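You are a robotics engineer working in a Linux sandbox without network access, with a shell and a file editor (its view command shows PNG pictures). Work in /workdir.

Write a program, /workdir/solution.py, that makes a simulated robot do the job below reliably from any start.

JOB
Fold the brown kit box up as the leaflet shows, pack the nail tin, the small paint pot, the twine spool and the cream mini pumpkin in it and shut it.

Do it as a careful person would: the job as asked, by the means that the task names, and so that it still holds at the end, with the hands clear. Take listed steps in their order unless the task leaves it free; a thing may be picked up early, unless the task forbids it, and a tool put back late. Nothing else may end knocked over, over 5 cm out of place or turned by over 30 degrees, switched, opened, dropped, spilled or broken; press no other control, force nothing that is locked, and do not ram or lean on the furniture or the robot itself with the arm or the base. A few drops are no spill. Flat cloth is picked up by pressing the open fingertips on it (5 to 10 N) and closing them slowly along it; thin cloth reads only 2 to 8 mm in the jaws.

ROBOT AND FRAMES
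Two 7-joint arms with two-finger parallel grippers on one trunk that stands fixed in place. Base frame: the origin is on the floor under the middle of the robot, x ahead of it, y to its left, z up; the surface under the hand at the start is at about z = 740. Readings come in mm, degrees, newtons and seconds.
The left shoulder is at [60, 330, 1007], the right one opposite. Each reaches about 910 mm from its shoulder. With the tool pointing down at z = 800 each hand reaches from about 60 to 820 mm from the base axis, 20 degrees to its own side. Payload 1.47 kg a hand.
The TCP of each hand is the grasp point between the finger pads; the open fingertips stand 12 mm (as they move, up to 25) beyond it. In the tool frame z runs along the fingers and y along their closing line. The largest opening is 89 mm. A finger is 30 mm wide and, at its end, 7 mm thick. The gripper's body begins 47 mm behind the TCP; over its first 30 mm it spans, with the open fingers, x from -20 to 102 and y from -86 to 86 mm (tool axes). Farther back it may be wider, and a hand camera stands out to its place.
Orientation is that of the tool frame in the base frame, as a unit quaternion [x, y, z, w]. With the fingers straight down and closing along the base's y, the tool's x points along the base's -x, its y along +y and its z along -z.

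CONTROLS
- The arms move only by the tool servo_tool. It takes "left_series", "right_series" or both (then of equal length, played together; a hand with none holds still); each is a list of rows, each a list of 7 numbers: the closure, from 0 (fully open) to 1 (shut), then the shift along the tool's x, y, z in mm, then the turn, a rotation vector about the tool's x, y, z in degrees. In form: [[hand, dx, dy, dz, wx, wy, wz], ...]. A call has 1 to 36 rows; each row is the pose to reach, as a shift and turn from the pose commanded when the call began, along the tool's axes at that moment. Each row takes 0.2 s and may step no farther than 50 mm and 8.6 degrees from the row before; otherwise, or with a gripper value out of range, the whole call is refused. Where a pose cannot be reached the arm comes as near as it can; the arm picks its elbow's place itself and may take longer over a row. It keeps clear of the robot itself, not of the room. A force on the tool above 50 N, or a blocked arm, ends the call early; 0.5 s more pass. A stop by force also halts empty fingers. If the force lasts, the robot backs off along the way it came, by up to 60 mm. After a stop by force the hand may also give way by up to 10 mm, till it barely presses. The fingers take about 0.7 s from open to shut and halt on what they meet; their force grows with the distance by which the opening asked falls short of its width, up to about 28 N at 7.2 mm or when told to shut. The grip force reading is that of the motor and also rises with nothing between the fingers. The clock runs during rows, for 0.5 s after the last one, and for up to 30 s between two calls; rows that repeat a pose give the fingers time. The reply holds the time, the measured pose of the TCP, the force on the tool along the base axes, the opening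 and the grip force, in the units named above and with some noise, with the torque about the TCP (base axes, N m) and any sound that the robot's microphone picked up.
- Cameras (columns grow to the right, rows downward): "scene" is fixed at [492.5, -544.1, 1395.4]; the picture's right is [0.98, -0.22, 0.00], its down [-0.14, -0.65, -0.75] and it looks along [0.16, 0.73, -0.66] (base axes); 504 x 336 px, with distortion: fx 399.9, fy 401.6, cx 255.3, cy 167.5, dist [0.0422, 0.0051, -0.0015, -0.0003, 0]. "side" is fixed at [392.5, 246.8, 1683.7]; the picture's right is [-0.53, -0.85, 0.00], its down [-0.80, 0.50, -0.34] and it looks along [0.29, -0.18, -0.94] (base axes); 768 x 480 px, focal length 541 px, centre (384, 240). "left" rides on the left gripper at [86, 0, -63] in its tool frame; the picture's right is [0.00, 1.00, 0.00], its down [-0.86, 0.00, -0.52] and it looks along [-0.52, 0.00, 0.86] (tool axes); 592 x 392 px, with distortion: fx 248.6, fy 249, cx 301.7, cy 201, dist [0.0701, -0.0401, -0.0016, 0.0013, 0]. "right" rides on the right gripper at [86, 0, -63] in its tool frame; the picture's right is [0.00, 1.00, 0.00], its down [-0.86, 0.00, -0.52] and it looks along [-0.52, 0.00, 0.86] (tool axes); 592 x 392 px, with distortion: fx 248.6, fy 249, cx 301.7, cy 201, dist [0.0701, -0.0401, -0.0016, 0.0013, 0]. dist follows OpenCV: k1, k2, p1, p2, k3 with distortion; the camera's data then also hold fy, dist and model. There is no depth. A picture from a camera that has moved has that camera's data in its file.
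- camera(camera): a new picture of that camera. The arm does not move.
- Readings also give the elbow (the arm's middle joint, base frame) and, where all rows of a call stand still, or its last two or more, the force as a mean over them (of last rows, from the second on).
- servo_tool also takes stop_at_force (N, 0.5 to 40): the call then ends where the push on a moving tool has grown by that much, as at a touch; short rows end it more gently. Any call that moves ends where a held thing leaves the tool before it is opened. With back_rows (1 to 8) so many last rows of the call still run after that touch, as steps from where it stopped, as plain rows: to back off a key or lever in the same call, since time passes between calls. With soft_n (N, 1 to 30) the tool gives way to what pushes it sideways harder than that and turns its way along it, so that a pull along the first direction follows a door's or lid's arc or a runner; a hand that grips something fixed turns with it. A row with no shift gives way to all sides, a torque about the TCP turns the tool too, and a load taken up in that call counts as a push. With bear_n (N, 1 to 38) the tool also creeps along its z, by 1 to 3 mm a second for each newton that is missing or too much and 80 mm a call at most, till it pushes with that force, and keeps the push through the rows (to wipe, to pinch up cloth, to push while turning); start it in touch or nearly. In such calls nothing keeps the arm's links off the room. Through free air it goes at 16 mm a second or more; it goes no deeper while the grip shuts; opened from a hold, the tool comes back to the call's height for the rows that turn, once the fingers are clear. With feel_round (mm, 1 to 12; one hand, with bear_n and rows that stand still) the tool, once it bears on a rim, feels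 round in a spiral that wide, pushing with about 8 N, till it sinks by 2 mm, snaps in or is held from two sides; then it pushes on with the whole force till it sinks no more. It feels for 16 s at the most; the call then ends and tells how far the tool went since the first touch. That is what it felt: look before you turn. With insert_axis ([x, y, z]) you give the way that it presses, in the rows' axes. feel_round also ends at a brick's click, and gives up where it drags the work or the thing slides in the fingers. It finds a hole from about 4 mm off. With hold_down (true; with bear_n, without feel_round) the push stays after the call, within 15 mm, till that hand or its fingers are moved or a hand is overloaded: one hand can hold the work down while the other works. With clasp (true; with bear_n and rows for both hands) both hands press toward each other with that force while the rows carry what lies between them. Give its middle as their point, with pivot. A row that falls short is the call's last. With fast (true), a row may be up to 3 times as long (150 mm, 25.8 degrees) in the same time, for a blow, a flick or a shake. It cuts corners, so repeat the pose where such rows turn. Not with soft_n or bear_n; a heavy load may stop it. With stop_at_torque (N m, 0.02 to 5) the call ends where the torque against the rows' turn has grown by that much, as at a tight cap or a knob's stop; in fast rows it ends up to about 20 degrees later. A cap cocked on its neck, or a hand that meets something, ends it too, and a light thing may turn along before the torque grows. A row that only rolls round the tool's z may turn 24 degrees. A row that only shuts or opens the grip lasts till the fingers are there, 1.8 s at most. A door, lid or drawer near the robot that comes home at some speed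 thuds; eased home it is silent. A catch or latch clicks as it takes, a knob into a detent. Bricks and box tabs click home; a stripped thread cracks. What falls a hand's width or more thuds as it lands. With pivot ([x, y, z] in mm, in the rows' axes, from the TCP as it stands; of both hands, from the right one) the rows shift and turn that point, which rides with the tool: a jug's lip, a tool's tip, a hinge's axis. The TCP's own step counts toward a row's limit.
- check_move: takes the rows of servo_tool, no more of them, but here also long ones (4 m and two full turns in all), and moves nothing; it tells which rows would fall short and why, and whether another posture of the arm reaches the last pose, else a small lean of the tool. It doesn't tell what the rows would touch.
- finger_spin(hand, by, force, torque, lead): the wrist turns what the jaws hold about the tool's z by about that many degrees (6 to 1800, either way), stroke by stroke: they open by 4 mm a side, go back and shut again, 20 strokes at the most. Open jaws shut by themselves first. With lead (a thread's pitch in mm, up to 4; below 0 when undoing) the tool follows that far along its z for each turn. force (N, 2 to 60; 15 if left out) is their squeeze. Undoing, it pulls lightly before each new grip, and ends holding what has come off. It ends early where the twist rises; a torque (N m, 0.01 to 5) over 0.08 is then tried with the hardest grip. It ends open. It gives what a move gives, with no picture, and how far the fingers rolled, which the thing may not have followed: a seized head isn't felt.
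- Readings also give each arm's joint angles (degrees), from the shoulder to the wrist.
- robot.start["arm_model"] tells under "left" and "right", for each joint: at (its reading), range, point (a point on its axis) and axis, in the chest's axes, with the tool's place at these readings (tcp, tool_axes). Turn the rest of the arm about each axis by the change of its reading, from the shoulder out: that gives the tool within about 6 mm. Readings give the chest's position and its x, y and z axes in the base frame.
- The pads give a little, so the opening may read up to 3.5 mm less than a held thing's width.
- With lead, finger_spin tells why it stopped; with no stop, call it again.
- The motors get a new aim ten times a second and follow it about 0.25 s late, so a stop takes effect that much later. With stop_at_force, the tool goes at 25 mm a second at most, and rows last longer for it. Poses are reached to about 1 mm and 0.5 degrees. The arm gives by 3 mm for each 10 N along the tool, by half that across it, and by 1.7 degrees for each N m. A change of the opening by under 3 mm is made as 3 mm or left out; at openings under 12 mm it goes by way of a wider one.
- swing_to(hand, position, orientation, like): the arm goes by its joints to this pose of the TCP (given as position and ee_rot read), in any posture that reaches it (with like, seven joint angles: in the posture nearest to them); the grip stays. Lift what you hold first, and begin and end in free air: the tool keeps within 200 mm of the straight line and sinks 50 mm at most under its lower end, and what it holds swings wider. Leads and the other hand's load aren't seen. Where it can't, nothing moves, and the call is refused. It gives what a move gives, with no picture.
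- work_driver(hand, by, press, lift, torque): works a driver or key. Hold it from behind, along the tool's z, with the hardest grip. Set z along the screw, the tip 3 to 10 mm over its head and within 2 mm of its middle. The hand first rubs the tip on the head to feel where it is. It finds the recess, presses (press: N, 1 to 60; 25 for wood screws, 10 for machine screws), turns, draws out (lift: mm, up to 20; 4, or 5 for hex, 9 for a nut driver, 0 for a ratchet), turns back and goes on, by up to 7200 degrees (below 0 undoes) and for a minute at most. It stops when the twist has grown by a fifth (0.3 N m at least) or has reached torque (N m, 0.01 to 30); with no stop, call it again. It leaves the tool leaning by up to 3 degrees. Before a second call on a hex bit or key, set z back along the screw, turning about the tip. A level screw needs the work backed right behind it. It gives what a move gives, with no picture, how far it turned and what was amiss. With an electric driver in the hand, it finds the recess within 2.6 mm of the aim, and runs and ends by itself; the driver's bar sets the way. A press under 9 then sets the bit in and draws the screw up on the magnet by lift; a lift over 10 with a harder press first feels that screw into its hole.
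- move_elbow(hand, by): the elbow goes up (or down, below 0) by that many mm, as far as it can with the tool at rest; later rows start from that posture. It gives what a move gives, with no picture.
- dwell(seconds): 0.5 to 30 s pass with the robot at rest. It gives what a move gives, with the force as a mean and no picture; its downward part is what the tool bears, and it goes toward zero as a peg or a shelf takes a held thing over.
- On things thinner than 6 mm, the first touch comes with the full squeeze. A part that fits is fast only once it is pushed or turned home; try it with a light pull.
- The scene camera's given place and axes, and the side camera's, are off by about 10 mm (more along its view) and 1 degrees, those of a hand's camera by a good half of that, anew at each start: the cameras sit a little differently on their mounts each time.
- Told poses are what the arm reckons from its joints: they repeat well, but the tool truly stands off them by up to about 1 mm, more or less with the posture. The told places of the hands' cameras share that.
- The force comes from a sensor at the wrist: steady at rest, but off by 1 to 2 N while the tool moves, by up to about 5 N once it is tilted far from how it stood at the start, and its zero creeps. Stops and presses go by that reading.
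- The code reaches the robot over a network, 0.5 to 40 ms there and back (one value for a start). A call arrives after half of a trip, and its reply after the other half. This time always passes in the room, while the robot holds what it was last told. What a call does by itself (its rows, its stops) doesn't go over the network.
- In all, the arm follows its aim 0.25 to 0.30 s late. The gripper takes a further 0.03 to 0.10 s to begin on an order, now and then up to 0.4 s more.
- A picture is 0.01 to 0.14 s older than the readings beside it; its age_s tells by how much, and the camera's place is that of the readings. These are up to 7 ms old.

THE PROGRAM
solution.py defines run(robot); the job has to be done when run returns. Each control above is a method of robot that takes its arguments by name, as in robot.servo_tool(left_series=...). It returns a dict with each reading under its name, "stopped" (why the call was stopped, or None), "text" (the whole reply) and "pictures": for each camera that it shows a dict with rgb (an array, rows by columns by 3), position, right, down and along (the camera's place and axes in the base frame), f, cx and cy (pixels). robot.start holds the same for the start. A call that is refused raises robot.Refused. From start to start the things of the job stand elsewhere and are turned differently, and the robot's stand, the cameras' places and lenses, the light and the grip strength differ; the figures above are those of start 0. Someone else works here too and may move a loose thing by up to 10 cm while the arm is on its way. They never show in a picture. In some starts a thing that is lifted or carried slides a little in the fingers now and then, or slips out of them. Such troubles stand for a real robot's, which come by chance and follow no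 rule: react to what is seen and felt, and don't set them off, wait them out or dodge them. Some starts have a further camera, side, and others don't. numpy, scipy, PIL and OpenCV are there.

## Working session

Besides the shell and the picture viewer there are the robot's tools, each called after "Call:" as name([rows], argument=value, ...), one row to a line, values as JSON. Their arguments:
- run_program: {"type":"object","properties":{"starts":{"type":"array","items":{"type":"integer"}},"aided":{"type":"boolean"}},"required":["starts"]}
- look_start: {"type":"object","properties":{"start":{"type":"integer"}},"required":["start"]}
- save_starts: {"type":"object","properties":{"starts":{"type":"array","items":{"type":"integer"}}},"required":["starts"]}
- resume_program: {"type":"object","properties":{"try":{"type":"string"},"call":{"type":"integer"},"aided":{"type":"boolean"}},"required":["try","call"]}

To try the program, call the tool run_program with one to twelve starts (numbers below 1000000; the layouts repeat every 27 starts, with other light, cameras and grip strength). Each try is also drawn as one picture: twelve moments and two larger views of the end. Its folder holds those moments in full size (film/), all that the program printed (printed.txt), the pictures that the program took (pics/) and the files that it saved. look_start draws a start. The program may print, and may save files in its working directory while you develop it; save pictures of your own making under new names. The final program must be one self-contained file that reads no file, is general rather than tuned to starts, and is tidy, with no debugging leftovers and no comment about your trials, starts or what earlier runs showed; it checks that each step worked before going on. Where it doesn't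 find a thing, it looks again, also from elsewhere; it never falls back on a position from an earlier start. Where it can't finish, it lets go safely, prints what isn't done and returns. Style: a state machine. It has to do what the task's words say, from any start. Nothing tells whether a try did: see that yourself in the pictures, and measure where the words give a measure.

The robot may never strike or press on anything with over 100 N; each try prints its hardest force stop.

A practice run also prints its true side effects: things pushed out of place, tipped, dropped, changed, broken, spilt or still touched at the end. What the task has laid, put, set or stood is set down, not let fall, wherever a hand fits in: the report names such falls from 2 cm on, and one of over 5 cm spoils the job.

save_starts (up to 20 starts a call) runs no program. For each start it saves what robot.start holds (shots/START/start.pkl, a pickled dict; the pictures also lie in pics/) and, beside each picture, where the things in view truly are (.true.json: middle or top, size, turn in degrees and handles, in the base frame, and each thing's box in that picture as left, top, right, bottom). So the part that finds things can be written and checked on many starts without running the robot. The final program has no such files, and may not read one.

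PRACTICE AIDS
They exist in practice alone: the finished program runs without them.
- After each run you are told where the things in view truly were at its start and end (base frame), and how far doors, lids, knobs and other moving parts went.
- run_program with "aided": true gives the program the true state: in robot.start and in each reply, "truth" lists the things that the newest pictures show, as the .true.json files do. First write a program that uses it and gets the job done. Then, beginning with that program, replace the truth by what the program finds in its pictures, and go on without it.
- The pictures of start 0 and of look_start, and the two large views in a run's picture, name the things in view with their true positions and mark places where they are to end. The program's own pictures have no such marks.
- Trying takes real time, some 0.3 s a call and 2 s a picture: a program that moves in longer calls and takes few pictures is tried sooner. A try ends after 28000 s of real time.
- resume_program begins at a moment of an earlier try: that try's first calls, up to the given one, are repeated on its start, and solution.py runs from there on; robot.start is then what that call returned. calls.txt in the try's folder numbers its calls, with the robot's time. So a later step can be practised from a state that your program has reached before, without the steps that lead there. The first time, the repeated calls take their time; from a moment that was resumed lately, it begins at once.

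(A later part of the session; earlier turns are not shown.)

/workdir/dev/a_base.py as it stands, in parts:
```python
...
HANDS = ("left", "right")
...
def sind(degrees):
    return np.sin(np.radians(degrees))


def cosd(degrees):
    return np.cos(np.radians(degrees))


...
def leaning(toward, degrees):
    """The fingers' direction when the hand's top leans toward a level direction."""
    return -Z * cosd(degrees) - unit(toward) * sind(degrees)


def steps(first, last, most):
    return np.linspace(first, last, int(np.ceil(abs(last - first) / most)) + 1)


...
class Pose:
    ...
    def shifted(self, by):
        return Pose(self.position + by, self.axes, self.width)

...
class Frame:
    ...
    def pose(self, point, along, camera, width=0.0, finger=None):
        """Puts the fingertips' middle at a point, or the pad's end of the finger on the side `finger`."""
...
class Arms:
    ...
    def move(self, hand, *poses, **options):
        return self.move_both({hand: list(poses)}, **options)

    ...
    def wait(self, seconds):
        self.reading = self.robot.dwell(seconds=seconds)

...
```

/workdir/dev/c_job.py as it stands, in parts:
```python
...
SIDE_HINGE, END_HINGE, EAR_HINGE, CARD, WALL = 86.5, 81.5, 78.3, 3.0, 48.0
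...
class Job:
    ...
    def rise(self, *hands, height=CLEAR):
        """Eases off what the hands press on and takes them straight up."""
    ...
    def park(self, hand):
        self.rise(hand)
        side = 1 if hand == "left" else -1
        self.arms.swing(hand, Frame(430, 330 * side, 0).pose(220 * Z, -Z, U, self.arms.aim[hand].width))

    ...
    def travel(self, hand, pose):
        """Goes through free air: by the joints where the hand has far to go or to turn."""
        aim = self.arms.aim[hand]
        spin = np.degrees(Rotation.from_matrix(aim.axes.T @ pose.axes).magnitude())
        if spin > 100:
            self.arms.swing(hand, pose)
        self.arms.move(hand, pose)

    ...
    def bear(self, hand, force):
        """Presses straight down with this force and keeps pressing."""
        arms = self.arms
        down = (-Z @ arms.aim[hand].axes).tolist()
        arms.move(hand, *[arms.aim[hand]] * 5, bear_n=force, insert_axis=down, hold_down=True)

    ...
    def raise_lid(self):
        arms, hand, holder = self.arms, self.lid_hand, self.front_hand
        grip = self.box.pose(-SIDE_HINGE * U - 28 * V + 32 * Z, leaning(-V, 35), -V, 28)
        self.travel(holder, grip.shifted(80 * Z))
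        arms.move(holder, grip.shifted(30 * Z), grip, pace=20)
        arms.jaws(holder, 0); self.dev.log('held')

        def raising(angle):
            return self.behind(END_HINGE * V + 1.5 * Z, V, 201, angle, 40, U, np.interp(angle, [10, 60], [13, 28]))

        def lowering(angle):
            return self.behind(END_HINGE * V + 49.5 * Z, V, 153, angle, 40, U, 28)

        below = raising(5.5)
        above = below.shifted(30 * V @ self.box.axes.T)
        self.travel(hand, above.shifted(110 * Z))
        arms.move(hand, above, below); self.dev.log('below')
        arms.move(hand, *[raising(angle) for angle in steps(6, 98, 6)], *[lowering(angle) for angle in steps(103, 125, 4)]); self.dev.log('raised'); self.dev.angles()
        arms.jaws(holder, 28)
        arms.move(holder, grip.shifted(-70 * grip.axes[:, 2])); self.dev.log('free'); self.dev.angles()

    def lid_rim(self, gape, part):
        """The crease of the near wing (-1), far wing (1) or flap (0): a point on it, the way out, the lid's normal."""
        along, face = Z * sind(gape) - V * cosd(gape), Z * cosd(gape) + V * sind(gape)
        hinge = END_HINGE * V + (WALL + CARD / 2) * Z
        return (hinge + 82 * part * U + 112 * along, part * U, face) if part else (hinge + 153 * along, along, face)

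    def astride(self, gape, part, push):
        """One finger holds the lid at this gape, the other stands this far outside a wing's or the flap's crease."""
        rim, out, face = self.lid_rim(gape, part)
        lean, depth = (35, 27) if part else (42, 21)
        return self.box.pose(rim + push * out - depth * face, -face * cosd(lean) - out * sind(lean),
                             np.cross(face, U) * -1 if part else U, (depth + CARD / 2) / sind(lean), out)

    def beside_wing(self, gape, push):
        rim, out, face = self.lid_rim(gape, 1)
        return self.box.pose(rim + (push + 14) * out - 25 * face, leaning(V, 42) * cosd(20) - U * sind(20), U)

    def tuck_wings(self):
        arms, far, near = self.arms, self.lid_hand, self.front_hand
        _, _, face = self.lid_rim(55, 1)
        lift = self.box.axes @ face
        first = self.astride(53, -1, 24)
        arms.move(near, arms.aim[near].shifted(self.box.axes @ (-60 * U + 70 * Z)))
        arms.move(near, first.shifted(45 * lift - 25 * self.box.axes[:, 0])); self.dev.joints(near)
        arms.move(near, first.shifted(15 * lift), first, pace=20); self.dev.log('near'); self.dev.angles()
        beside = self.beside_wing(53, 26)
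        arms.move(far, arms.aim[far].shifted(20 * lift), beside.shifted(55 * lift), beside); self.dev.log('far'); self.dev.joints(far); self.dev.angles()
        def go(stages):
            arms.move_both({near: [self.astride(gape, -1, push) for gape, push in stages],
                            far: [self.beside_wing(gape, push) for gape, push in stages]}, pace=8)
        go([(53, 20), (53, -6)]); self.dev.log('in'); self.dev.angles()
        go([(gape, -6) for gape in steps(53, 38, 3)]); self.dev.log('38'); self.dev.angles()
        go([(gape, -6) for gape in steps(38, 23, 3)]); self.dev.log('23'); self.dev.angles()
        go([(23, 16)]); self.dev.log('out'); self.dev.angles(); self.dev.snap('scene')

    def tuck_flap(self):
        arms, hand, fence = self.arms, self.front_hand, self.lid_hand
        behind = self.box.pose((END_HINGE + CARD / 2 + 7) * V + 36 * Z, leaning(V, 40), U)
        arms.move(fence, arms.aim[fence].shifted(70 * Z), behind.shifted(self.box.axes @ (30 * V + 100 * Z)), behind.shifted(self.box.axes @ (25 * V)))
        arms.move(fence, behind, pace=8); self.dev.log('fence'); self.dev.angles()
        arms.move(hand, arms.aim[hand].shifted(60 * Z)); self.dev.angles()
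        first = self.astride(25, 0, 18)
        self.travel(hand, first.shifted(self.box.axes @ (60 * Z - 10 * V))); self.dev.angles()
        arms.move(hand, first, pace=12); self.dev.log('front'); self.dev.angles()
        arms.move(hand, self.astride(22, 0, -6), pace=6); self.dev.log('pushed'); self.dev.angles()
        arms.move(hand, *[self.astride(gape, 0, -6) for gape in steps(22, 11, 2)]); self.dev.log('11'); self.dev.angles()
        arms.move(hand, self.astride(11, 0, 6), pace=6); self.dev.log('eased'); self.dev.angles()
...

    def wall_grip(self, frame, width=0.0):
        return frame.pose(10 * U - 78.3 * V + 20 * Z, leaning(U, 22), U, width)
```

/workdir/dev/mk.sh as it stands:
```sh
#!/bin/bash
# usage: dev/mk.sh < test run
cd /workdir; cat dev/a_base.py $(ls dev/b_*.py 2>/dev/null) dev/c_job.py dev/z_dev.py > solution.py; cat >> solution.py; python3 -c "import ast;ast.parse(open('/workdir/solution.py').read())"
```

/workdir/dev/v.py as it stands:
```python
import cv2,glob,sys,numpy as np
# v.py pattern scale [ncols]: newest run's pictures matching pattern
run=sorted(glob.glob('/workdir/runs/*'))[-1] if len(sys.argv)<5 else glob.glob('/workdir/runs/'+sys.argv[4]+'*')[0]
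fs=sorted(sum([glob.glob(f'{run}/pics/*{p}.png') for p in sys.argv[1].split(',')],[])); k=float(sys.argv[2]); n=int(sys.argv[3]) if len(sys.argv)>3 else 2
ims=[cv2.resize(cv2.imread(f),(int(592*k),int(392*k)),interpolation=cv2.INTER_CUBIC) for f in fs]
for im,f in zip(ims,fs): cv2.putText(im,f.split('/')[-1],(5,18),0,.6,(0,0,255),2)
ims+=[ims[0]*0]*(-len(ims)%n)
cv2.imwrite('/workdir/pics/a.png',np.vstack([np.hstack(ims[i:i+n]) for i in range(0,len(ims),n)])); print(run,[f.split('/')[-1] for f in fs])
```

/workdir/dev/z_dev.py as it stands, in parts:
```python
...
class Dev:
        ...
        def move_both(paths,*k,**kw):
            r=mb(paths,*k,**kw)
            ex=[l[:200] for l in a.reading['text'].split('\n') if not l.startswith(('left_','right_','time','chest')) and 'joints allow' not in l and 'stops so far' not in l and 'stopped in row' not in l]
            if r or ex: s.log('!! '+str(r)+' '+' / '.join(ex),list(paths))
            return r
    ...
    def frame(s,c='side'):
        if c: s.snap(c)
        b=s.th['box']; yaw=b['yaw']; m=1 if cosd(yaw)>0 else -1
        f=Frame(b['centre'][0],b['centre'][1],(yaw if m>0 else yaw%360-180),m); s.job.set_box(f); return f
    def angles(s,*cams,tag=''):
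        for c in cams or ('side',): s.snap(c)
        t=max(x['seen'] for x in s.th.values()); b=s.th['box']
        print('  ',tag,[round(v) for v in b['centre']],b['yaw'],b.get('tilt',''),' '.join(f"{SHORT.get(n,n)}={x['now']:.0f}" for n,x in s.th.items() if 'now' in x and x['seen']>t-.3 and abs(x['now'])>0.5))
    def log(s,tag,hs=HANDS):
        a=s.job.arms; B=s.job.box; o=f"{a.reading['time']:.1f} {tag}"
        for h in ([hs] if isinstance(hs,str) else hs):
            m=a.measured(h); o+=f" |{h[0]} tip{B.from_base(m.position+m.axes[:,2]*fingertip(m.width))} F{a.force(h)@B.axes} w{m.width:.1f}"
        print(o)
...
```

```bash
cd /workdir && head -24 runs/053*/printed.txt; python3 dev/v.py side 0.85 3
```

```text
446.7 held |l tip[-86.  -28.1  31.7] F[-0.9  0.5 -0.1] w3.2 |r tip[-76.7 392.1 220.6] F[-0.2  0.3  0. ] w54.7
449.8 below |l tip[-86.  -28.1  31.7] F[-1.1  0.   0. ] w2.9 |r tip[  0.2 279.9   4. ] F[ 0.8 -1.9  0.1] w0.0
456.0 raised |l tip[-86.1 -28.3  31.7] F[-1.4 -1.7  0.5] w2.9 |r tip[ -0.   14.1 154.4] F[ 0.9 -1.1  0.5] w0.0
    [506, 63, 741] -180.0 0 flap=80 wR=72 top=82 front=90 lid=33 inner=97 feL=90 wL=72 sR=90 beR=94
458.1 free |l tip[-86.8 -68.8  88.9] F[-1.4 -0.3 -0.1] w28.2 |r tip[ -0.2  14.1 154.1] F[ 0.8 -0.8  0.2] w0.0
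    [506, 64, 741] -180.0 0 flap=80 wR=72 top=82 front=90 lid=32 inner=97 wL=72 sR=90 back=91 beL=98
   q left [-52. -47. 110. 115. -15.  68. 137.]
464.4 near |l tip[-84.8   4.  131.6] F[-0.3  0.3  0.2] w49.6 |r tip[ -0.1  13.7 154. ] F[ 0.6 -1.7 -0.1] w0.0
    [506, 66, 741] 180.0 0 flap=80 wR=72 top=82 lid=34 wL=72 sR=90 beR=94 back=91 beL=98 sL=89
466.4 far |l tip[-85.1   3.9 131.3] F[-0.7  0.   0.2] w49.3 |r tip[120.9  -4.7 123.1] F[-0.1 -1.3 -0.5] w0.0
   q right [16. 59.  8. 52. 39. 80.  2.]
    [506, 69, 741] 178.0 0 flap=80 wR=72 lid=33 feL=90 wL=72 sR=90 beR=94 back=91 beL=98 sL=89
468.0 in |l tip[-56.4   4.2 130.8] F[-4.2 -0.2  0.9] w49.6 |r tip[ 91.2  -4.3 124.7] F[ 4.  -1.8  0.5] w0.0
    [509, 73, 741] 177.0 0 flap=80 wR=99 lid=31 feL=90 wL=108 sR=90 beR=94 back=91 beL=98 sL=89
469.8 38 |l tip[-56.3 -13.9 108.6] F[-2.7  0.3  1. ] w49.9 |r tip[ 90.8 -20.5  99.3] F[ 2.6 -1.2 -0.4] w0.0
    [508, 71, 742] 176.0 0 flap=80 wR=100 top=82 lid=47 feL=90 wL=109 sR=90 beR=94 beL=98 sL=89
471.6 23 |l tip[-56.5 -25.9  82. ] F[-4.  -0.2  3.2] w49.9 |r tip[ 90.5 -29.9  70. ] F[ 3.  -1.1 -1.3] w0.0
    [507, 69, 742] 175.0 0 flap=80 wR=101 top=82 lid=64 feL=90 wL=108 sR=90 beR=94 beL=98 sL=89
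472.8 out |l tip[-76.8 -26.9  81.7] F[-0.4 -0.1  1.2] w49.6 |r tip[111.8 -30.3  70.2] F[-0.1 -1.3 -0.1] w0.0
    [502, 72, 741] 176.0 0 flap=80 wR=88 top=82 lid=64 feL=90 wL=87 sR=90 beR=94 beL=98 sL=89
476.8 fence |l tip[-77.2 -26.8  81.6] F[-0.7 -0.3  0.5] w49.3 |r tip[-0.6 90.2 36.4] F[ 0.6 -1.7 -0.2] w0.0
    [502, 72, 741] 176.0 0 flap=80 wR=88 top=82 front=90 lid=64 inner=97 feL=90 sR=90 beR=94 back=91 beL=98 sL=89
    [502, 72, 741] 176.0 0 flap=80 wR=86 top=82 front=90 lid=51 inner=97 feL=90 sR=90 beR=94 back=83 beL=98 sL=89
    [524, 77, 741] 171.0 0 flap=79 wR=85 top=82 front=90 lid=50 inner=97 feL=90 sR=90 beR=94 back=82 beL=98 sL=89
/workdir/runs/053_start15 ['347_side.png', '356_side.png', '359_side.png', '364_side.png', '366_side.png', '368_side.png', '370_side.png', '373_side.png', '375_side.png', '379_side.png', '381_side.png', '384_side.png', '386_side.png', '388_side.png', '390_side.png', '392_side.png', '394_side.png', '396_side.png', '398_side.png', '400_side.png', '407_side.png']
```

View /workdir/runs/053_start15/film.png

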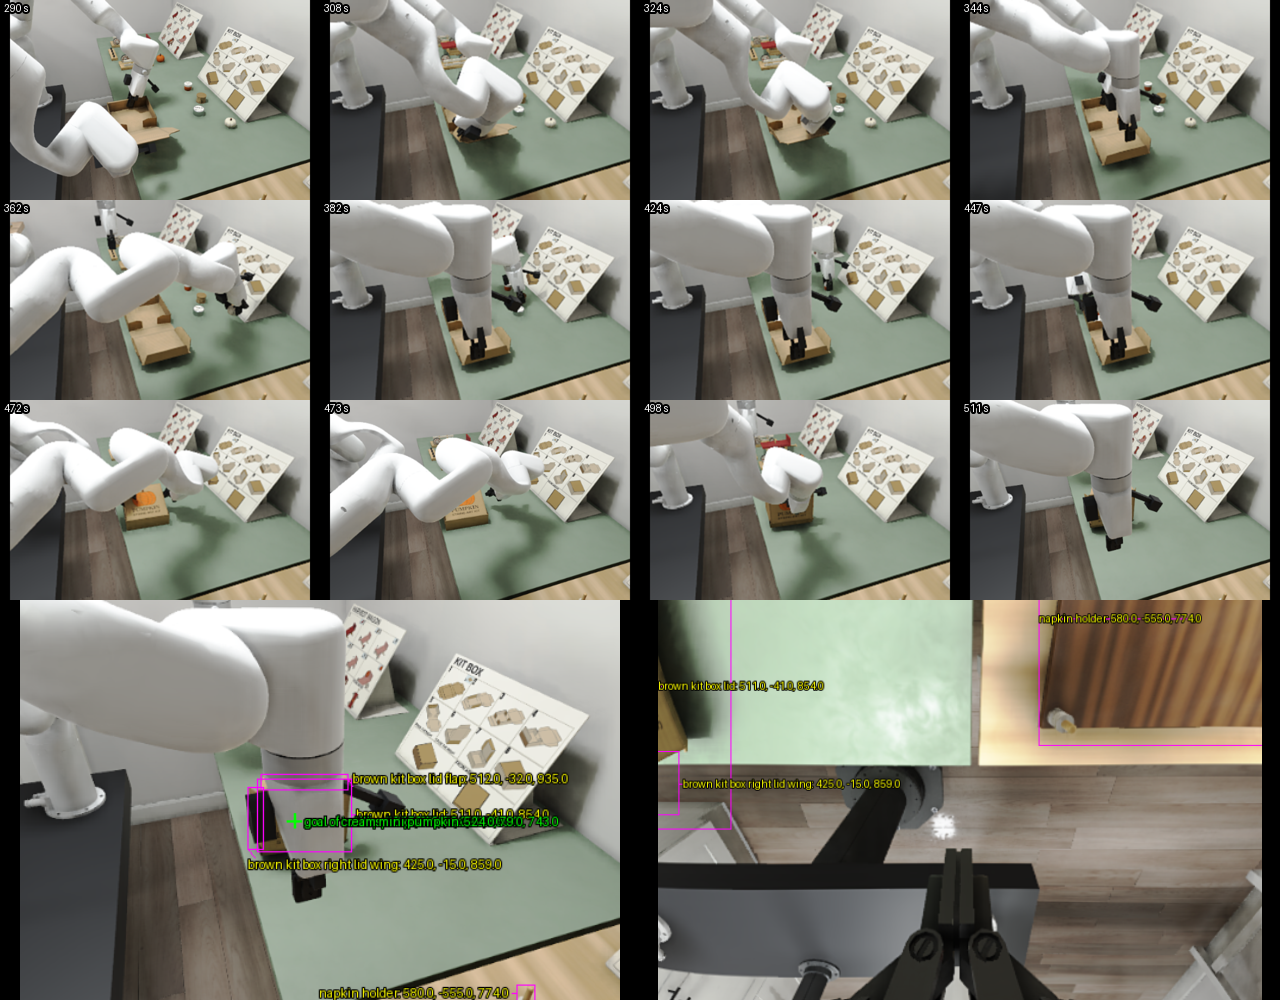

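```bash
cd /workdir && python3 - <<'EOF'
s=open('dev/c_job.py').read()
i=s.index('    def astride(self'); k=s.index('    def wall_grip')
new='''    def astride(self, gape, part, push):
        """One finger holds the lid at this gape, the other stands this far outside a wing's or the flap's crease."""
        rim, out, face = self.lid_rim(gape, part)
        lean, inset = (33, 46) if part else (28, 43)
        return self.box.pose(rim - inset * out + CARD / 2 * face, -face * cosd(lean) - out * sind(lean),
                             np.cross(U, face) if part else U, (inset + push) / cosd(lean), -out)

    def beside_wing(self, gape, push):
        rim, out, face = self.lid_rim(gape, 1)
        return self.box.pose(rim + (push + 14) * out - 25 * face, leaning(V, 42) * cosd(20) - U * sind(20), U)

    def tuck_wings(self):
        arms, far, near = self.arms, self.lid_hand, self.front_hand
        _, _, face = self.lid_rim(50, 1)
        lift = self.box.axes @ face
        first = self.astride(50, -1, 26)
        arms.move(near, arms.aim[near].shifted(self.box.axes @ (-60 * U + 70 * Z)))
        arms.move(near, first.shifted(65 * lift - 25 * self.box.axes[:, 0]))
        arms.move(near, first.shifted(20 * lift), first, pace=20); self.dev.log('near'); self.dev.angles()
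        beside = self.beside_wing(50, 26)
        arms.move(far, arms.aim[far].shifted(20 * lift), beside.shifted(55 * lift), beside); self.dev.log('far'); self.dev.angles()
        def go(stages):
            arms.move_both({near: [self.astride(gape, -1, push) for gape, push in stages],
                            far: [self.beside_wing(gape, push) for gape, push in stages]}, pace=8)
        go([(50, push) for push in steps(22, -6, 4)]); self.dev.log('in'); self.dev.angles()
        go([(gape, -6) for gape in steps(50, 21, 3)]); self.dev.log('21'); self.dev.angles()
        go([(21, push) for push in steps(-2, 14, 4)]); self.dev.log('out'); self.dev.angles()

    def tuck_flap(self):
        arms, hand, fence = self.arms, self.front_hand, self.lid_hand
        behind = self.box.pose((END_HINGE + CARD / 2) * V + 24 * Z, leaning(V, 36), U, 84, V)
        arms.move(fence, arms.aim[fence].shifted(70 * Z), behind.shifted(self.box.axes @ (15 * V + 90 * Z)), behind.shifted(self.box.axes @ (12 * V + 15 * Z)))
        arms.move(fence, behind, pace=8); self.dev.log('fence'); self.dev.angles()
        arms.move(hand, arms.aim[hand].shifted(75 * Z)); self.dev.angles()
        first = self.astride(21, 0, 30)
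        self.travel(hand, first.shifted(65 * Z)); self.dev.angles()
        arms.move(hand, first.shifted(20 * Z), first, pace=12); self.dev.log('front'); self.dev.angles()
        arms.move(hand, *[self.astride(21, 0, push) for push in steps(26, -7, 4)], self.astride(21, 0, -7)); self.dev.log('pushed'); self.dev.angles()
        arms.move(hand, *[self.astride(gape, 0, -7) for gape in steps(21, 10, 2)]); self.dev.log('10'); self.dev.angles()
        arms.move(hand, *[self.astride(10, 0, push) for push in steps(0, 34, 9)]); self.dev.log('eased'); self.dev.angles()
        arms.move(hand, *[self.astride(gape, 0, 34) for gape in steps(10, -2, 2)]); self.dev.log('down'); self.dev.angles()
        arms.wait(5)
        top = self.box.pose(-52 * V + 56 * Z, leaning(-V, 30), U)
        arms.move(hand, arms.aim[hand].shifted(55 * Z), top.shifted(30 * Z)); self.dev.log('off'); self.dev.angles()
        arms.move(hand, top, pace=8); self.dev.log('top'); self.dev.angles()
        self.bear(hand, 12); self.dev.log('borne'); self.dev.angles()
        self.rise(*HANDS); self.dev.angles()

'''
s=s[:i]+new+s[k:]
s=s.replace("steps(103, 125, 4)","steps(103, 128, 4)")
open('dev/c_job.py','w').write(s)
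EOF
dev/mk.sh <<'EOF'
def run(robot):
    j=Job(robot); d=Dev(j); d.frame(); a=j.arms
    j.raise_lid(); j.tuck_wings(); j.tuck_flap()
    for h in HANDS: j.park(h)
    a.wait(10); d.angles()
EOF
```

```text
(no output)
```

Call:
resume_program(try="052_start15", call=294, aided=true)

```text
start 15: the program ran to its end; ended at 521 s after 58 calls; force stops 0; side effects: none; picture: runs/054_start15/film.png
truly, at the start (base frame, mm): brown kit box middle [544.0, 51.0, 741.0], turned 169.0 degrees; nail tin middle [733.0, 9.0, 753.0], turned -32.0 degrees; brown kit box inside top [544.0, 50.0, 743.0], turned 169.0 degrees; small paint pot middle [772.0, 210.0, 757.0], turned -19.0 degrees; twine spool middle [787.0, 92.0, 757.0], turned 103.0 degrees; cream mini pumpkin middle [818.0, -106.0, 758.0], turned 15.0 degrees; brown kit box right front ear middle [455.0, 177.0, 741.0], turned to -0.0 degrees (shut 90.0, open 0.0); brown kit box right lid wing middle [407.0, -136.0, 741.0], turned to 0.0 degrees (shut 90.0, open 0.0); brown kit box inner wall middle [574.0, 209.0, 741.0], turned to 0.0 degrees (shut 90.0, open 0.0); brown kit box lid middle [506.0, -151.0, 741.0], turned to 0.0 degrees (shut 90.0, open 0.0); brown kit box wall top middle [569.0, 182.0, 741.0], turned to -0.0 degrees (shut 90.0, open 0.0); brown kit box front wall middle [564.0, 155.0, 741.0], turned to -0.0 degrees (shut 90.0, open 0.0); brown kit box right back ear middle [416.0, -32.0, 741.0], turned to 0.0 degrees (shut 90.0, open 0.0); brown kit box back wall middle [525.0, -53.0, 741.0], turned to -0.0 degrees (shut 90.0, open 0.0); brown kit box lid flap middle [488.0, -246.0, 741.0], turned to 0.0 degrees (shut 90.0, open 0.0); brown kit box right side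 middle [435.0, 72.0, 741.0], turned to 0.0 degrees (shut 90.0, open 0.0)
truly, at the end (base frame, mm): brown kit box middle [505.0, 72.0, 741.0], turned 180.0 degrees; nail tin middle [466.0, 26.0, 756.0], turned -98.0 degrees; brown kit box inside top [505.0, 70.0, 743.0], turned 180.0 degrees; small paint pot middle [467.0, 92.0, 761.0], turned -99.0 degrees; twine spool middle [542.0, 27.0, 760.0], turned 31.0 degrees; cream mini pumpkin middle [543.0, 96.0, 761.0], turned 90.0 degrees; brown kit box wall top middle [506.0, 150.0, 790.0], turned to 81.6 degrees (shut 90.0, open 0.0); brown kit box front wall middle [506.0, 154.0, 766.0], turned to 89.5 degrees (shut 90.0, open 0.0); brown kit box inner wall middle [506.0, 146.0, 767.0], turned to 97.4 degrees (shut 90.0, open 0.0); brown kit box lid middle [505.0, 67.0, 786.0], turned to 92.7 degrees (shut 90.0, open 0.0); brown kit box right side middle [419.0, 72.0, 766.0], turned to 89.8 degrees (shut 90.0, open 0.0); brown kit box right lid wing middle [423.0, 69.0, 768.0], turned to 87.8 degrees (shut 90.0, open 0.0); stake side middle [585.0, 550.0, 769.0], turned -90.0 degrees; napkin holder middle [580.0, -555.0, 774.0], turned -90.0 degrees; large wheel middle [527.0, 610.0, 775.0], turned 180.0 degrees; brown kit box left lid wing middle [588.0, 68.0, 768.0], turned to 87.8 degrees (shut 90.0, open 0.0)
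truly, parts that move: brown kit box right front ear turns from 90 (shut) to 0 (open) degrees: -0 at the start, -0 to 89.6 on the way, 89.6 at the end; brown kit box right lid wing turns from 90 (shut) to 0 (open) degrees: 0 at the start, 0 to 111.6 on the way, 87.8 at the end; brown kit box inner wall turns from 90 (shut) to 0 (open) degrees: 0 at the start, 0 to 97.4 on the way, 97.4 at the end; brown kit box lid turns from 90 (shut) to 0 (open) degrees: 0 at the start, -1.3 to 92.7 on the way, 92.7 at the end; brown kit box wall top turns from 90 (shut) to 0 (open) degrees: -0 at the start, -0 to 81.7 on the way, 81.6 at the end; brown kit box front wall turns from 90 (shut) to 0 (open) degrees: -0 at the start, -0 to 89.5 on the way, 89.5 at the end; brown kit box right back ear turns from 90 (shut) to 0 (open) degrees: 0 at the start, 0 to 94.3 on the way, 89.9 at the end; brown kit box back wall turns from 90 (shut) to 0 (open) degrees: -0 at the start, -0 to 90.7 on the way, 89.8 at the end
wL=94 sR=90 beR=94 sL=89 beL=98
474.7 out |l tip[-65.4 -28.9  72.9] F[-0.2  0.3  0.6] w71.7 |r tip[109.8 -31.2  65.7] F[ 0.1 -1.1 -0.3] w0.0
    [504, 77, 741] -179.0 0 flap=80 wR=88 top=82 feR=90 lid=65 wL=87 sR=90 beR=94 sL=89 beL=98
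478.2 fence |l tip[-65.4 -29.1  72.9] F[-1.2  0.   0.6] w71.7 |r tip[-0.5 49.7 48.5] F[ 0.6 -1.7 -0.3] w83.8
    [504, 77, 741] -179.0 0 flap=80 wR=88 top=82 feR=90 lid=65 wL=87 sR=90 beR=94 back=91 beL=98
    [504, 77, 741] -179.0 0 flap=80 wR=88 top=82 lid=65 wL=87 sR=90 beR=94 back=91 sL=89 beL=98
    [504, 77, 741] -179.0 0 flap=80 wR=88 top=82 lid=64 wL=87 sR=90 beR=94 back=91 sL=89 beL=98
484.7 front |l tip[  0.6 -61.4  85.7] F[-0.8 -0.2  0.1] w83.5 |r tip[-0.3 50.3 49. ] F[ 0.  -1.1  0.5] w84.5
    [504, 77, 741] -179.0 0 flap=80 top=82 feR=90 front=90 lid=64 inner=97 wL=87 beR=94 back=91 beL=98
487.5 pushed |l tip[  1.5 -41.9  90.1] F[-1.2 -3.5  3.8] w45.1 |r tip[-0.2 50.5 50.1] F[0.1 0.2 2.4] w84.8
    [505, 76, 741] -180.0 0 flap=125 wR=88 top=82 front=90 lid=70 inner=97 wL=87 beR=94 back=85 beL=94
489.5 10 |l tip[  2.6 -45.5  67.6] F[ 0.5 -0.7  5.5] w44.5 |r tip[-0.3 50.  48.4] F[ 0.7 -1.4 -0.3] w83.8
    [506, 73, 741] 180.0 0 flap=125 top=82 feR=90 front=90 lid=79 inner=97 wL=88 beR=89 back=86 beL=89
491.1 eased |l tip[  0.7 -67.9  57. ] F[-0.7  1.3  1.6] w87.0 |r tip[-0.3 50.  48.3] F[ 0.6 -1.5 -0.2] w83.8
    [505, 72, 741] 180.0 0 flap=94 top=82 feR=90 front=90 lid=80 inner=97 wL=88 beR=90 back=88 beL=90
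493.1 down |l tip[  0.3 -65.9  25.9] F[-0.9 -1.3  1.7] w87.0 |r tip[-0.3 49.9 48.3] F[ 0.7 -1.5 -0.3] w83.8
    [505, 72, 741] 180.0 0 flap=89 top=82 feR=90 front=90 lid=91 inner=97 wL=88 beR=90 back=90 beL=90
500.4 off |l tip[  0.2 -51.6  85.8] F[-1.  -0.1 -0.1] w0.0 |r tip[-0.3 50.  48.3] F[ 0.6 -1.6 -0.3] w83.8
    [505, 72, 741] 180.0 0 flap=89 top=82 feR=90 front=90 lid=91 inner=97 wL=88 beR=90 back=90 beL=90
501.7 top |l tip[ -0.2 -51.5  55.5] F[-1.  -0.5  0.1] w0.0 |r tip[-0.3 50.  48.3] F[ 0.6 -1.6 -0.3] w83.8
    [505, 72, 741] 180.0 0 flap=89 top=82 feR=90 front=90 lid=91 inner=97 wL=88 beR=90 back=90 beL=90
503.3 borne |l tip[  0.1 -51.3  46.1] F[-6.  -2.1 13.2] w0.0 |r tip[-0.5 50.  48.5] F[ 0.5 -1.6 -0.2] w83.8
    [505, 72, 741] 180.0 0 flap=88 top=82 feR=90 front=90 lid=93 inner=97 wL=88 beR=90 back=90 beL=90
    [505, 72, 741] 180.0 0 flap=88 top=82 feR=90 front=90 lid=93 inner=97 wL=88 beR=90 back=90 beL=90
    [505, 72, 741] 180.0 0 flap=88 wR=88 top=82 feR=90 front=90 lid=93 inner=97 sR=90
```

```bash
cd /workdir && head -22 runs/054*/printed.txt
```

```text
446.7 held |l tip[-86.  -28.2  31.9] F[-1.  -0.3  0.2] w3.2 |r tip[-76.7 392.1 220.6] F[-0.5  0.2  0.1] w54.7
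450.6 below |l tip[-86.1 -28.2  31.8] F[-1.1 -0.4  0. ] w3.2 |r tip[ -0.6 280.8   4.4] F[ 0.9 -1.6 -0.1] w0.0
456.2 raised |l tip[-86.1 -28.4  32. ] F[-1.1 -0.9  0. ] w2.9 |r tip[ -0.3   8.7 150.2] F[ 0.4 -0.5  0.1] w0.0
    [506, 63, 742] 180.0 0 flap=80 wR=72 top=82 feR=90 front=90 lid=36 inner=97 wL=72 sR=90 beR=94
458.3 free |l tip[-87.  -68.5  88.7] F[-0.6 -0.1 -0.3] w28.2 |r tip[ -0.2   9.  150.3] F[ 1.  -0.6  0.6] w0.0
    [506, 64, 741] 180.0 0 flap=80 wR=72 top=82 feR=90 front=90 lid=35 inner=97 wL=72 sR=90 back=91
464.8 near |l tip[-71.6  -6.3 121.3] F[-0.5  0.5  0.6] w86.4 |r tip[ -0.5   8.6 150. ] F[ 0.8 -1.7 -0.2] w0.0
    [517, 71, 741] -176.0 0 flap=80 wR=72 top=82 feR=90 lid=36 inner=97 wL=72 sR=90 beR=94 back=91
466.7 far |l tip[-71.9  -7.  121.7] F[-0.6  0.2  0.4] w86.4 |r tip[121.6  -7.9 118.7] F[-0.1 -1.1 -0.5] w0.0
    [516, 75, 741] -178.0 0 flap=80 wR=72 top=82 feR=90 lid=35 wL=72 sR=90 beR=94 sL=89 beL=98
469.5 in |l tip[-57.3   1.1 127.2] F[-4.5 -0.4  0.2] w48.3 |r tip[ 92.3  -7.2 120.5] F[ 4.5 -1.5  0.6] w0.0
    [503, 79, 741] -178.0 0 flap=80 wR=109 top=82 lid=33 wL=93 sR=90 beR=94 back=91 sL=89 beL=98
472.3 21 |l tip[-56.6 -26.8  78.9] F[-3.6 -0.1 -0.2] w48.6 |r tip[ 91.  -29.8  67.9] F[ 2.9 -0.7  0.3] w0.0
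    [503, 76, 741] -179.0 0 flap=80 wR=112 top=82 feR=90 lid=65 wL=94 sR=90 beR=94 sL=89 beL=98
474.7 out |l tip[-65.4 -28.9  72.9] F[-0.2  0.3  0.6] w71.7 |r tip[109.8 -31.2  65.7] F[ 0.1 -1.1 -0.3] w0.0
    [504, 77, 741] -179.0 0 flap=80 wR=88 top=82 feR=90 lid=65 wL=87 sR=90 beR=94 sL=89 beL=98
478.2 fence |l tip[-65.4 -29.1  72.9] F[-1.2  0.   0.6] w71.7 |r tip[-0.5 49.7 48.5] F[ 0.6 -1.7 -0.3] w83.8
    [504, 77, 741] -179.0 0 flap=80 wR=88 top=82 feR=90 lid=65 wL=87 sR=90 beR=94 back=91 beL=98
    [504, 77, 741] -179.0 0 flap=80 wR=88 top=82 lid=65 wL=87 sR=90 beR=94 back=91 sL=89 beL=98
    [504, 77, 741] -179.0 0 flap=80 wR=88 top=82 lid=64 wL=87 sR=90 beR=94 back=91 sL=89 beL=98
484.7 front |l tip[  0.6 -61.4  85.7] F[-0.8 -0.2  0.1] w83.5 |r tip[-0.3 50.3 49. ] F[ 0.  -1.1  0.5] w84.5
    [504, 77, 741] -179.0 0 flap=80 top=82 feR=90 front=90 lid=64 inner=97 wL=87 beR=94 back=91 beL=98
```

```bash
cd /workdir && python3 - <<'EOF'
import cv2,glob,numpy as np
fs=sorted(glob.glob('/workdir/runs/054*/pics/*side.png'))
sel=[fs[i] for i in (2,3,4,5,6,8,11,12,14,-1)]
ims=[cv2.resize(cv2.imread(f)[200:460,200:520],None,fx=1.2,fy=1.2) for f in sel]
cv2.imwrite('/workdir/pics/a.png',np.vstack([np.hstack(ims[:5]),np.hstack(ims[5:])]))
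EOF
```

```text
(no output)
```

View /workdir/pics/a.png

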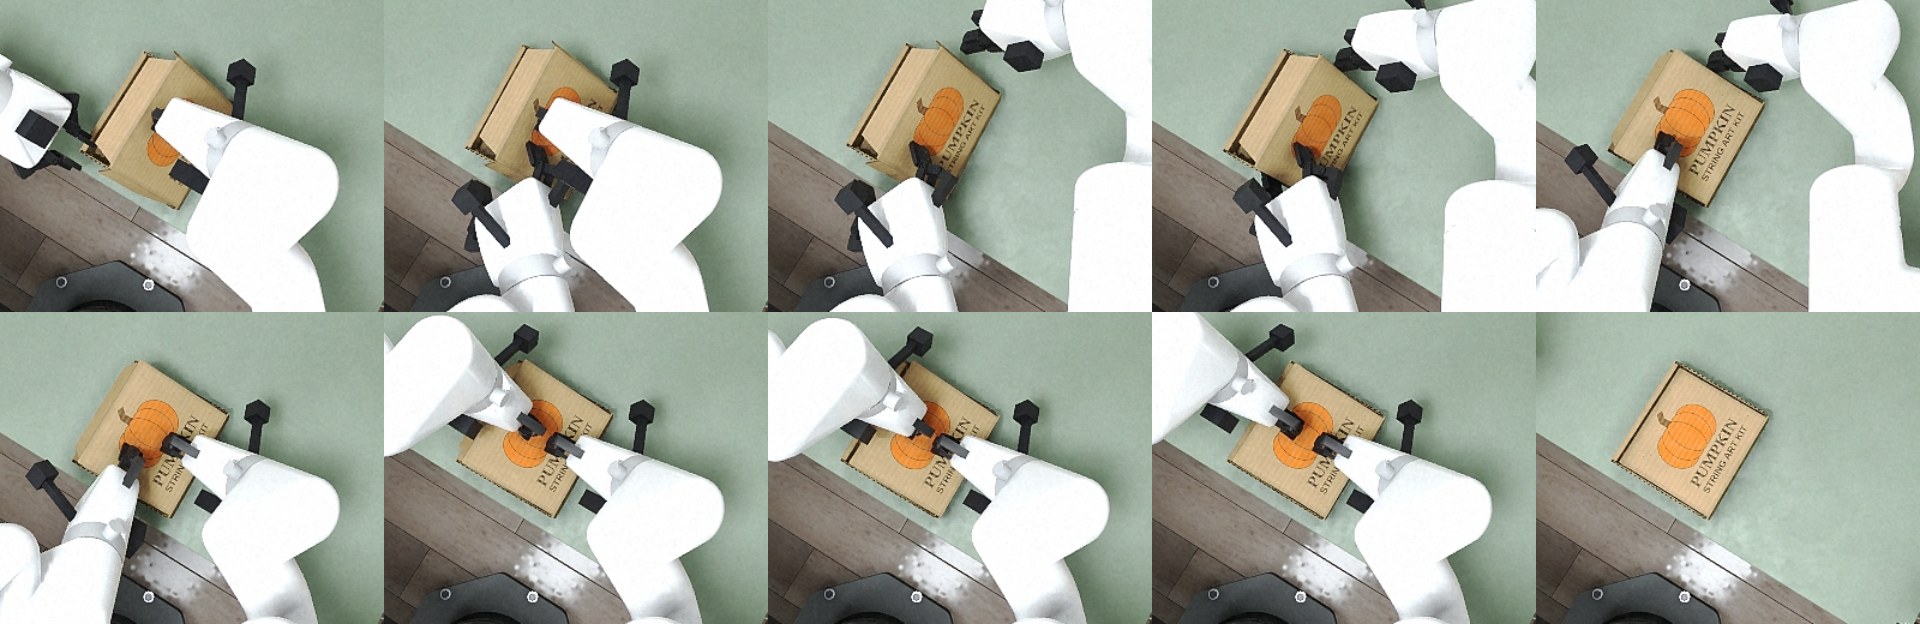

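```bash
cd /workdir; for r in 017 021 023 034 037 040; do echo "=== $r"; f=$(ls -d runs/${r}*); sed -n '/^def run/,$p' $f/solution.py; cat $f/printed.txt | cut -c1-170 | head -30; done
```

```text
=== 017
def run(robot):
    j=Job(robot); d=Dev(j); d.frame(None); a=j.arms
    FH,LH=j.front_hand,j.lid_hand
    j.drag(Frame(480,65,0,-1))
    d.frame(); d.angles()
    j.near_side(); d.frame(); d.angles()
    j.far_side(d.th['right side']['now'],Frame(450,65,0,-1)); d.angles()
    [488, 64, 742] 178.0 0 
27.0 side |l tip[-66.9 -45.8  52.3] F[-5.1 -1.2 -0.3] w88.9 |r tip[19.9 31.2  3.3] F[ 0.7 -2.4 20.5] w0.0
    [491, 65, 741] 178.0 0 sR=55
29.6 side |l tip[-22.  -44.8  48.8] F[-2.8  0.1  3.1] w88.9 |r tip[20.  31.3  3.3] F[ 0.7 -2.2 20.8] w0.0
    [491, 65, 741] 178.0 0 sR=130
    [489, 64, 742] 178.0 0 sR=77
Traceback (most recent call last):
  File "solution.py", line 358, in run
    j.far_side(d.th['right side']['now'],Frame(450,65,0,-1)); d.angles()
    ~~~~~~~~~~^^^^^^^^^^^^^^^^^^^^^^^^^^^^^^^^^^^^^^^^^^^^^^
  File "solution.py", line 298, in far_side
    self.travel(holder, grip.shifted(-90 * grip.axes[:, 2]))
    ~~~~~~~~~~~^^^^^^^^^^^^^^^^^^^^^^^^^^^^^^^^^^^^^^^^^^^^^
  File "solution.py", line 259, in travel
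    self.arms.swing(hand, pose)
    ~~~~~~~~~~~~~~~^^^^^^^^^^^^
  File "solution.py", line 171, in swing
    self.reading = self.robot.swing_to(hand=hand, position=pose.position.tolist(), orientation=orientation.tolist(),
                   ~~~~~~~~~~~~~~~~~~~^^^^^^^^^^^^^^^^^^^^^^^^^^^^^^^^^^^^^^^^^^^^^^^^^^^^^^^^^^^^^^^^^^^^^^^^^^^^^^
=== 021
def run(robot):
    j=Job(robot); d=Dev(j); d.frame(); a=j.arms
    FH,LH=j.front_hand,j.lid_hand
    j.far_side(d.th['right side']['now'],Frame(397+46,65,0,-1)); d.frame(None)
    if d.th['left side']['now']>60:
        j.travel(FH,j.box.pose([90,-117,90],-Z,-V,30))
        j.hold_down(LH,20,48)
        j.fold_ear(FH,-1,78); d.joints(FH); j.fold_ear(FH,1,78); d.joints(FH)
52.7 grip |r tip[-91.5  49.9  21.5] F[ 0.3 -0.3  0. ] w2.9
54.7 tilt |r tip[-139.7   53.7    7.9] F[ 0.6 -0.7  1.7] w2.9
    [441, 65, 758] 180.0 19 sR=79
55.9 astride |l tip[ 89.4 -51.2  58.6] F[-0.3  0.  -0.1] w88.9 |r tip[-95.9  49.7   7.7] F[ 0.1 -0.5  0.9] w2.9
    [441, 65, 758] 180.0 19 sR=79
57.1 25 |l tip[ 87.2 -51.6  50. ] F[ 3.4 -0.8  1.9] w25.3 |r tip[-98.6  51.3   5.4] F[-3.3  0.4  0.1] w3.2
    [435, 65, 759] -179.0 23 sR=84 back=-1 sL=8
62.7 0 |l tip[ 84.  -50.7  49. ] F[ 0.  -0.3  2.1] w3.2 |r tip[-96.5  49.9   8.1] F[-2.1  0.2  3.2] w2.9
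    [440, 65, 756] -180.0 18 sR=77 sL=46
70.6 rolled |l tip[ 71.7 -51.4  15.6] F[-0.1  0.6  0.8] w3.2
    [434, 67, 743] -180.0 3 sR=76 sL=132
    [443, 67, 742] 180.0 0 sR=76 sL=78
102.1 ear |l tip[-51.1 -92.4  27.8] F[ 0.  -3.   2.5] w3.2
    [444, 68, 741] -180.0 0 sR=87 feR=70 sL=78
104.9 ear |l tip[-60.1 -52.3  27.4] F[ 0.1 -3.3  0.2] w3.2
    [444, 68, 741] -180.0 0 sR=87 feR=136 sL=78
    [444, 67, 741] -180.0 0 sR=77 feR=77 sL=78
   q left [ 24. -13.   6. 157. -11.  26.  51.]
122.7 ear |l tip[ 51.6 -92.9  26.5] F[ 3.5 -0.8 -1.6] w3.2
    [443, 67, 741] -180.0 0 sR=77 feR=77 sL=89 feL=70
125.5 ear |l tip[ 60.  -52.7  26.6] F[ 1.4 -2.2  0. ] w3.2
    [443, 67, 741] -180.0 0 sR=77 feR=77 sL=89 feL=134
    [443, 67, 741] -180.0 0 sR=77 feR=77 sL=78 feL=76
   q left [ 20.  18.  -0. 113.   5.  60.   6.]
=== 023
def run(robot):
    j=Job(robot); d=Dev(j); d.frame(); a=j.arms
    FH,LH=j.front_hand,j.lid_hand
    a.move(LH,a.aim[LH].shifted([3,0,30])); a.swing(LH,a.measured(LH).shifted(90*Z))
    j.fold_ears(LH,FH); d.angles()
    j.rise(*HANDS)
    j.travel(FH,j.box.pose([-70,-180,CLEAR],leaning(-V,40),U,40))
    j.hold_down(LH,0,42); d.frame()
    j.front_wall(); j.roll_in()
    [443, 66, 741] -179.0 0 feL=76 beL=77 sL=78 beR=76 sR=77 feR=77
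196.0 below |l tip[ -69.8 -158.    -6.1] F[-0.3  0.2  0. ] w40.0
198.2 up |l tip[ -38.6 -129.4   74.3] F[-1.3 -1.7 -1.1] w40.0
    [443, 68, 741] -179.0 0 feL=76 beL=77 sL=78 front=38 beR=76 top=9 sR=77 inner=7 feR=77
199.8 up |l tip[-20.1 -96.7  96. ] F[-0.7 -1.4 -1.1] w40.0
    [443, 68, 741] -179.0 0 feL=81 beL=77 sL=75 front=64 beR=76 top=8 sR=75 inner=6 feR=81
201.4 up |l tip[-20.2 -64.5 101.9] F[ 0.  -1.7 -0.1] w40.0
    [443, 68, 741] -179.0 0 feL=88 beL=77 sL=74 front=87 beR=76 top=7 sR=74 inner=6 feR=88
    [443, 68, 741] -179.0 0 beL=77 sL=74 front=46 beR=76 top=1 sR=74 inner=1 feR=77
211.0 wall |l tip[   0.2 -110.4   75.2] F[-0.1 -1.2  0.5] w52.5
    [443, 68, 741] -179.0 0 feL=88 beL=77 sL=73 front=87 beR=76 top=4 sR=73 inner=3 feR=88
213.4 roll 50 |l tip[  1.1 -84.5  73.8] F[-0.1 -2.2  3.7] w53.1
    [443, 68, 741] -179.0 0 feL=111 beL=77 sL=73 front=96 beR=76 top=17 sR=72 inner=13 feR=110
215.4 roll 90 |l tip[  1.5 -66.   60.3] F[-0.3  0.3  6.6] w54.4
    [443, 68, 741] -179.0 0 feL=117 beL=77 sL=74 front=96 beR=76 top=46 sR=74 inner=14 feR=117
217.2 roll 125 |l tip[  2.4 -64.5  40.3] F[ 0.4 -2.9  8.1] w42.9
    [443, 68, 741] -179.0 0 feL=116 beL=77 sL=79 front=94 beR=76 top=59 sR=79 inner=11 feR=116
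219.3 roll 150 |l tip[  2.8 -69.6  30.8] F[-3.6 -7.9 18.8] w32.3
    [443, 68, 741] -179.0 0 feL=123 beL=77 sL=75 front=96 beR=76 top=57 sR=78 inner=9 feR=132
221.1 roll 180 |l tip[  4.1 -72.5  22.2] F[-3.1  0.  22.9] w33.9
    [443, 68, 741] -179.0 0 feL=127 beL=77 sL=82 front=93 beR=76 top=69 sR=82 inner=12 feR=127
221.9 shut |l tip[  4.1 -73.1  21.1] F[-2.7 -0.8 21.8] w33.9
    [443, 68, 741] -179.0 0 feL=126 beL=77 sL=82 front=92 beR=76 top=71 sR=82 inner=12 feR=126
=== 034
def run(robot):
    j=Job(robot); d=Dev(j); d.frame(); a=j.arms; d.log('x'); d.angles()
    l=j.lid_hand
    a.move(l,a.aim[l].shifted(16*Z)); a.aim[l]=a.measured(l).opened(0)
    j.hold_sides()
207.2 x |l tip[ -44.5 -167.2  106.6] F[-0.5 -0.   0.1] w40.0 |r tip[-0.6 42.6  3.2] F[-0.2  0.1 26.1] w0.0
    [443, 68, 741] -179.0 0 beL=77 beR=76 inner=1 sR=74 sL=74 top=1 feR=77 front=46
   q right [ -56.   66.   76.  138.   55.   21. -143.]
214.9 above |r tip[-0.  67.2 73.6] F[ 1.6 -2.5 -0.3] w88.9
216.1 touch |r tip[ 0.1 66.8 61.7] F[ 0.6 -1.5  5.3] w88.9
    [440, 65, 741] -179.0 0 beL=77 beR=76 inner=1 sR=74 sL=78 top=1 feR=77 front=45
217.6 in |r tip[-0.1 66.4 53.9] F[ 0.  -2.1  5.7] w70.7
    [440, 65, 741] -179.0 0 beL=76 beR=75 inner=1 sR=84 sL=90 top=1 feR=80 front=43
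218.6 press |r tip[ 0.8 66.6 51.7] F[-0.1 -0.2  9.6] w70.7
    [440, 65, 741] -179.0 0 beL=74 beR=75 inner=1 sR=86 sL=92 top=1 feR=82 front=43
219.6 press |r tip[ 1.5 66.  50.9] F[ 0.7  0.1 15.1] w71.0
    [440, 65, 741] -179.0 0 beL=74 beR=76 inner=1 sR=87 sL=92 top=1 feR=84 front=43
220.6 press |r tip[ 2.2 65.9 50.4] F[ 2.   0.1 21.4] w71.0
    [440, 65, 741] -179.0 0 beL=74 beR=76 inner=1 sR=88 sL=92 top=1 feR=85 front=43
=== 037
def run(robot):
    j=Job(robot); d=Dev(j); d.frame(); a=j.arms
    j.set_box(Frame(443,62,0.0,-1))
    h=j.front_hand; l=j.lid_hand
    a.aim[h]=a.measured(h).opened(0)
    a.move(l,a.aim[l].shifted(10*Z)); a.aim[l]=a.measured(l)
    a.move(l,a.aim[l].shifted(70*Z))
    p=j.box.pose(-46*U-78*V+59*Z,leaning(-U,46),V,0)
    a.move(l,p.shifted(j.box.axes@(-20*U+60*V+30*Z)),p.shifted(15*Z),p.shifted(4*Z)); d.log('above'); d.angles('scene',l); d.joints(l)
    ax=(-Z@a.aim[l].axes).tolist()
    for f in (12,25):
        a.move(l,*[a.aim[l]]*5,bear_n=f,insert_axis=ax,hold_down=True); d.log(f'bear {f}'); d.angles('side'); print([x for x in a.reading['text'].split('\n') if 'sound' in x or 'click' in x])
    a.jaws(h,13); d.log('13'); d.angles(); print([x for x in a.reading['text'].split('\n') if 'sound' in x or 'click' in x])
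    a.jaws(h,0); d.log('shut'); d.angles()
    a.jaws(h,30); d.log('30'); d.angles()
    a.aim[l]=a.measured(l).opened(0)
    a.move(l,a.aim[l].shifted(30*Z)); d.log('up'); d.angles('side',l)
240.6 above |l tip[ -0.4 -81.8  12.4] F[ 2.6 -2.8  5.9] w9.3 |r tip[-46.8 -80.   63.7] F[-1.5 -0.7  0.7] w0.0
    [446, 65, 741] -179.0 0 inner=111 front=90 top=69 feL=90 beL=77 beR=76 sR=92 sL=92
   q right [130.  58. -67. 123.  18.  18. 156.]
242.2 bear 12 |l tip[ -0.5 -81.6  12.4] F[ 3.4 -2.6  5.3] w9.3 |r tip[-47.1 -80.2  57.3] F[-4.1  0.8 11.6] w0.0
    [446, 64, 742] -179.0 0 inner=111 front=90 top=69 feL=90 beL=77 beR=76 sR=92 sL=92
[]
243.8 bear 25 |l tip[ -0.2 -81.8  12.4] F[ 4.2 -2.8  4.6] w9.3 |r tip[-46.9 -80.4  57.2] F[-7.6  4.3 24.7] w0.0
    [446, 64, 742] -180.0 0 inner=110 front=90 top=70 feL=90 beL=77 beR=76 sR=92 sL=92
[]
245.7 13 |l tip[ -0.3 -81.7  12.3] F[ 0.9 -0.3 -0.2] w12.5 |r tip[-46.3 -80.9  57.2] F[-6.2  2.9 24. ] w0.0
    [447, 65, 742] -180.0 0 inner=109 front=90 top=70 feL=90 beL=77 beR=76 sR=92 sL=92
[]
246.7 shut |l tip[ -0.2 -82.2  12.4] F[ 1.4 -1.8  0.3] w9.3 |r tip[-46.  -80.8  57.2] F[-6.   2.7 24. ] w0.0
    [447, 65, 742] -180.0 0 inner=110 front=90 top=70 feL=90 beL=77 beR=76 sR=92 sL=92
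247.7 !! None heard: click, click |l tip[ -0.1 -82.   12.5] F[ 2.2 -0.8 -1.1] w30.1
247.7 30 |l tip[ -0.1 -82.   12.5] F[ 2.2 -0.8 -1.1] w30.1 |r tip[-45.9 -81.3  56.1] F[-7.   3.6 24.6] w0.0
    [447, 65, 742] -180.0 0 inner=96 front=89 top=84 back=-1 feL=90 beL=77 beR=76 sR=89 sL=90
248.4 up |l tip[  0.4 -81.7  12.9] F[1.7 0.2 1.8] w30.4 |r tip[-46.2 -77.7  71.4] F[-1.  -0.5 -1.6] w0.0
    [447, 64, 742] -180.0 0 inner=96 front=89 top=84 feL=90 beL=77 beR=76 sR=89 sL=90
=== 040
def run(robot):
    j=Job(robot); d=Dev(j); d.frame(); a=j.arms
    h=j.front_hand; l=j.lid_hand
    a.aim[h]=a.measured(h).opened(0)
    for sign in (-1,1): j.push_ear(l,sign,89,160,77); d.angles()
    j.back_wall()
    d.snap('scene'); d.angles(l,h)
259.7 ear |r tip[-67.8  53.   25.1] F[ 1.3 -0.1 -0.4] w0.0
    [445, 62, 742] 179.0 0 top=84 inner=97 front=90 feL=90 sL=90 sR=89 beR=167 beL=77
    [446, 62, 742] 180.0 0 top=84 inner=97 front=90 feL=90 sL=90 sR=89 beR=94 beL=77
271.1 ear |r tip[67.9 53.3 24.3] F[-1.5 -0.2 -0.2] w0.0
    [447, 62, 742] -180.0 0 top=84 inner=97 front=90 feL=90 sL=90 sR=89 beR=94 beL=172
    [447, 62, 742] 180.0 0 top=84 inner=97 front=90 feL=90 sL=90 sR=89 beR=94 beL=98
280.8 below |r tip[-98.4 271.3 -22.6] F[ 0.9 -1.7 -0.4] w0.0
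282.6 up |r tip[-98.2 241.5  75.5] F[ 0.5 -0.2 -0.7] w0.0
    [446, 62, 743] 180.0 1 top=84 inner=97 front=90 feL=90 sL=90 sR=89 beL=98 lid=13
284.8 up |r tip[-97.5 144.1 152.6] F[ 1.1 -0.7 -0.7] w0.0
    [446, 62, 743] 179.0 1 top=84 inner=97 front=90 feL=90 sL=90 sR=89 beL=98 lid=12
286.8 up |r tip[-97.2  53.6 159.6] F[ 1.4 -0.6  0. ] w0.0
    [446, 63, 742] 180.0 1 top=84 inner=97 front=90 feL=90 sL=90 sR=89 beR=94 lid=14
    [446, 62, 742] 180.0 0 top=84 inner=97 front=90 feL=90 sL=90 sR=89 beL=98
    [446, 62, 742] 180.0 0 top=84 inner=97 front=90 feL=90 sL=90 sR=89 beL=98 feR=90
```

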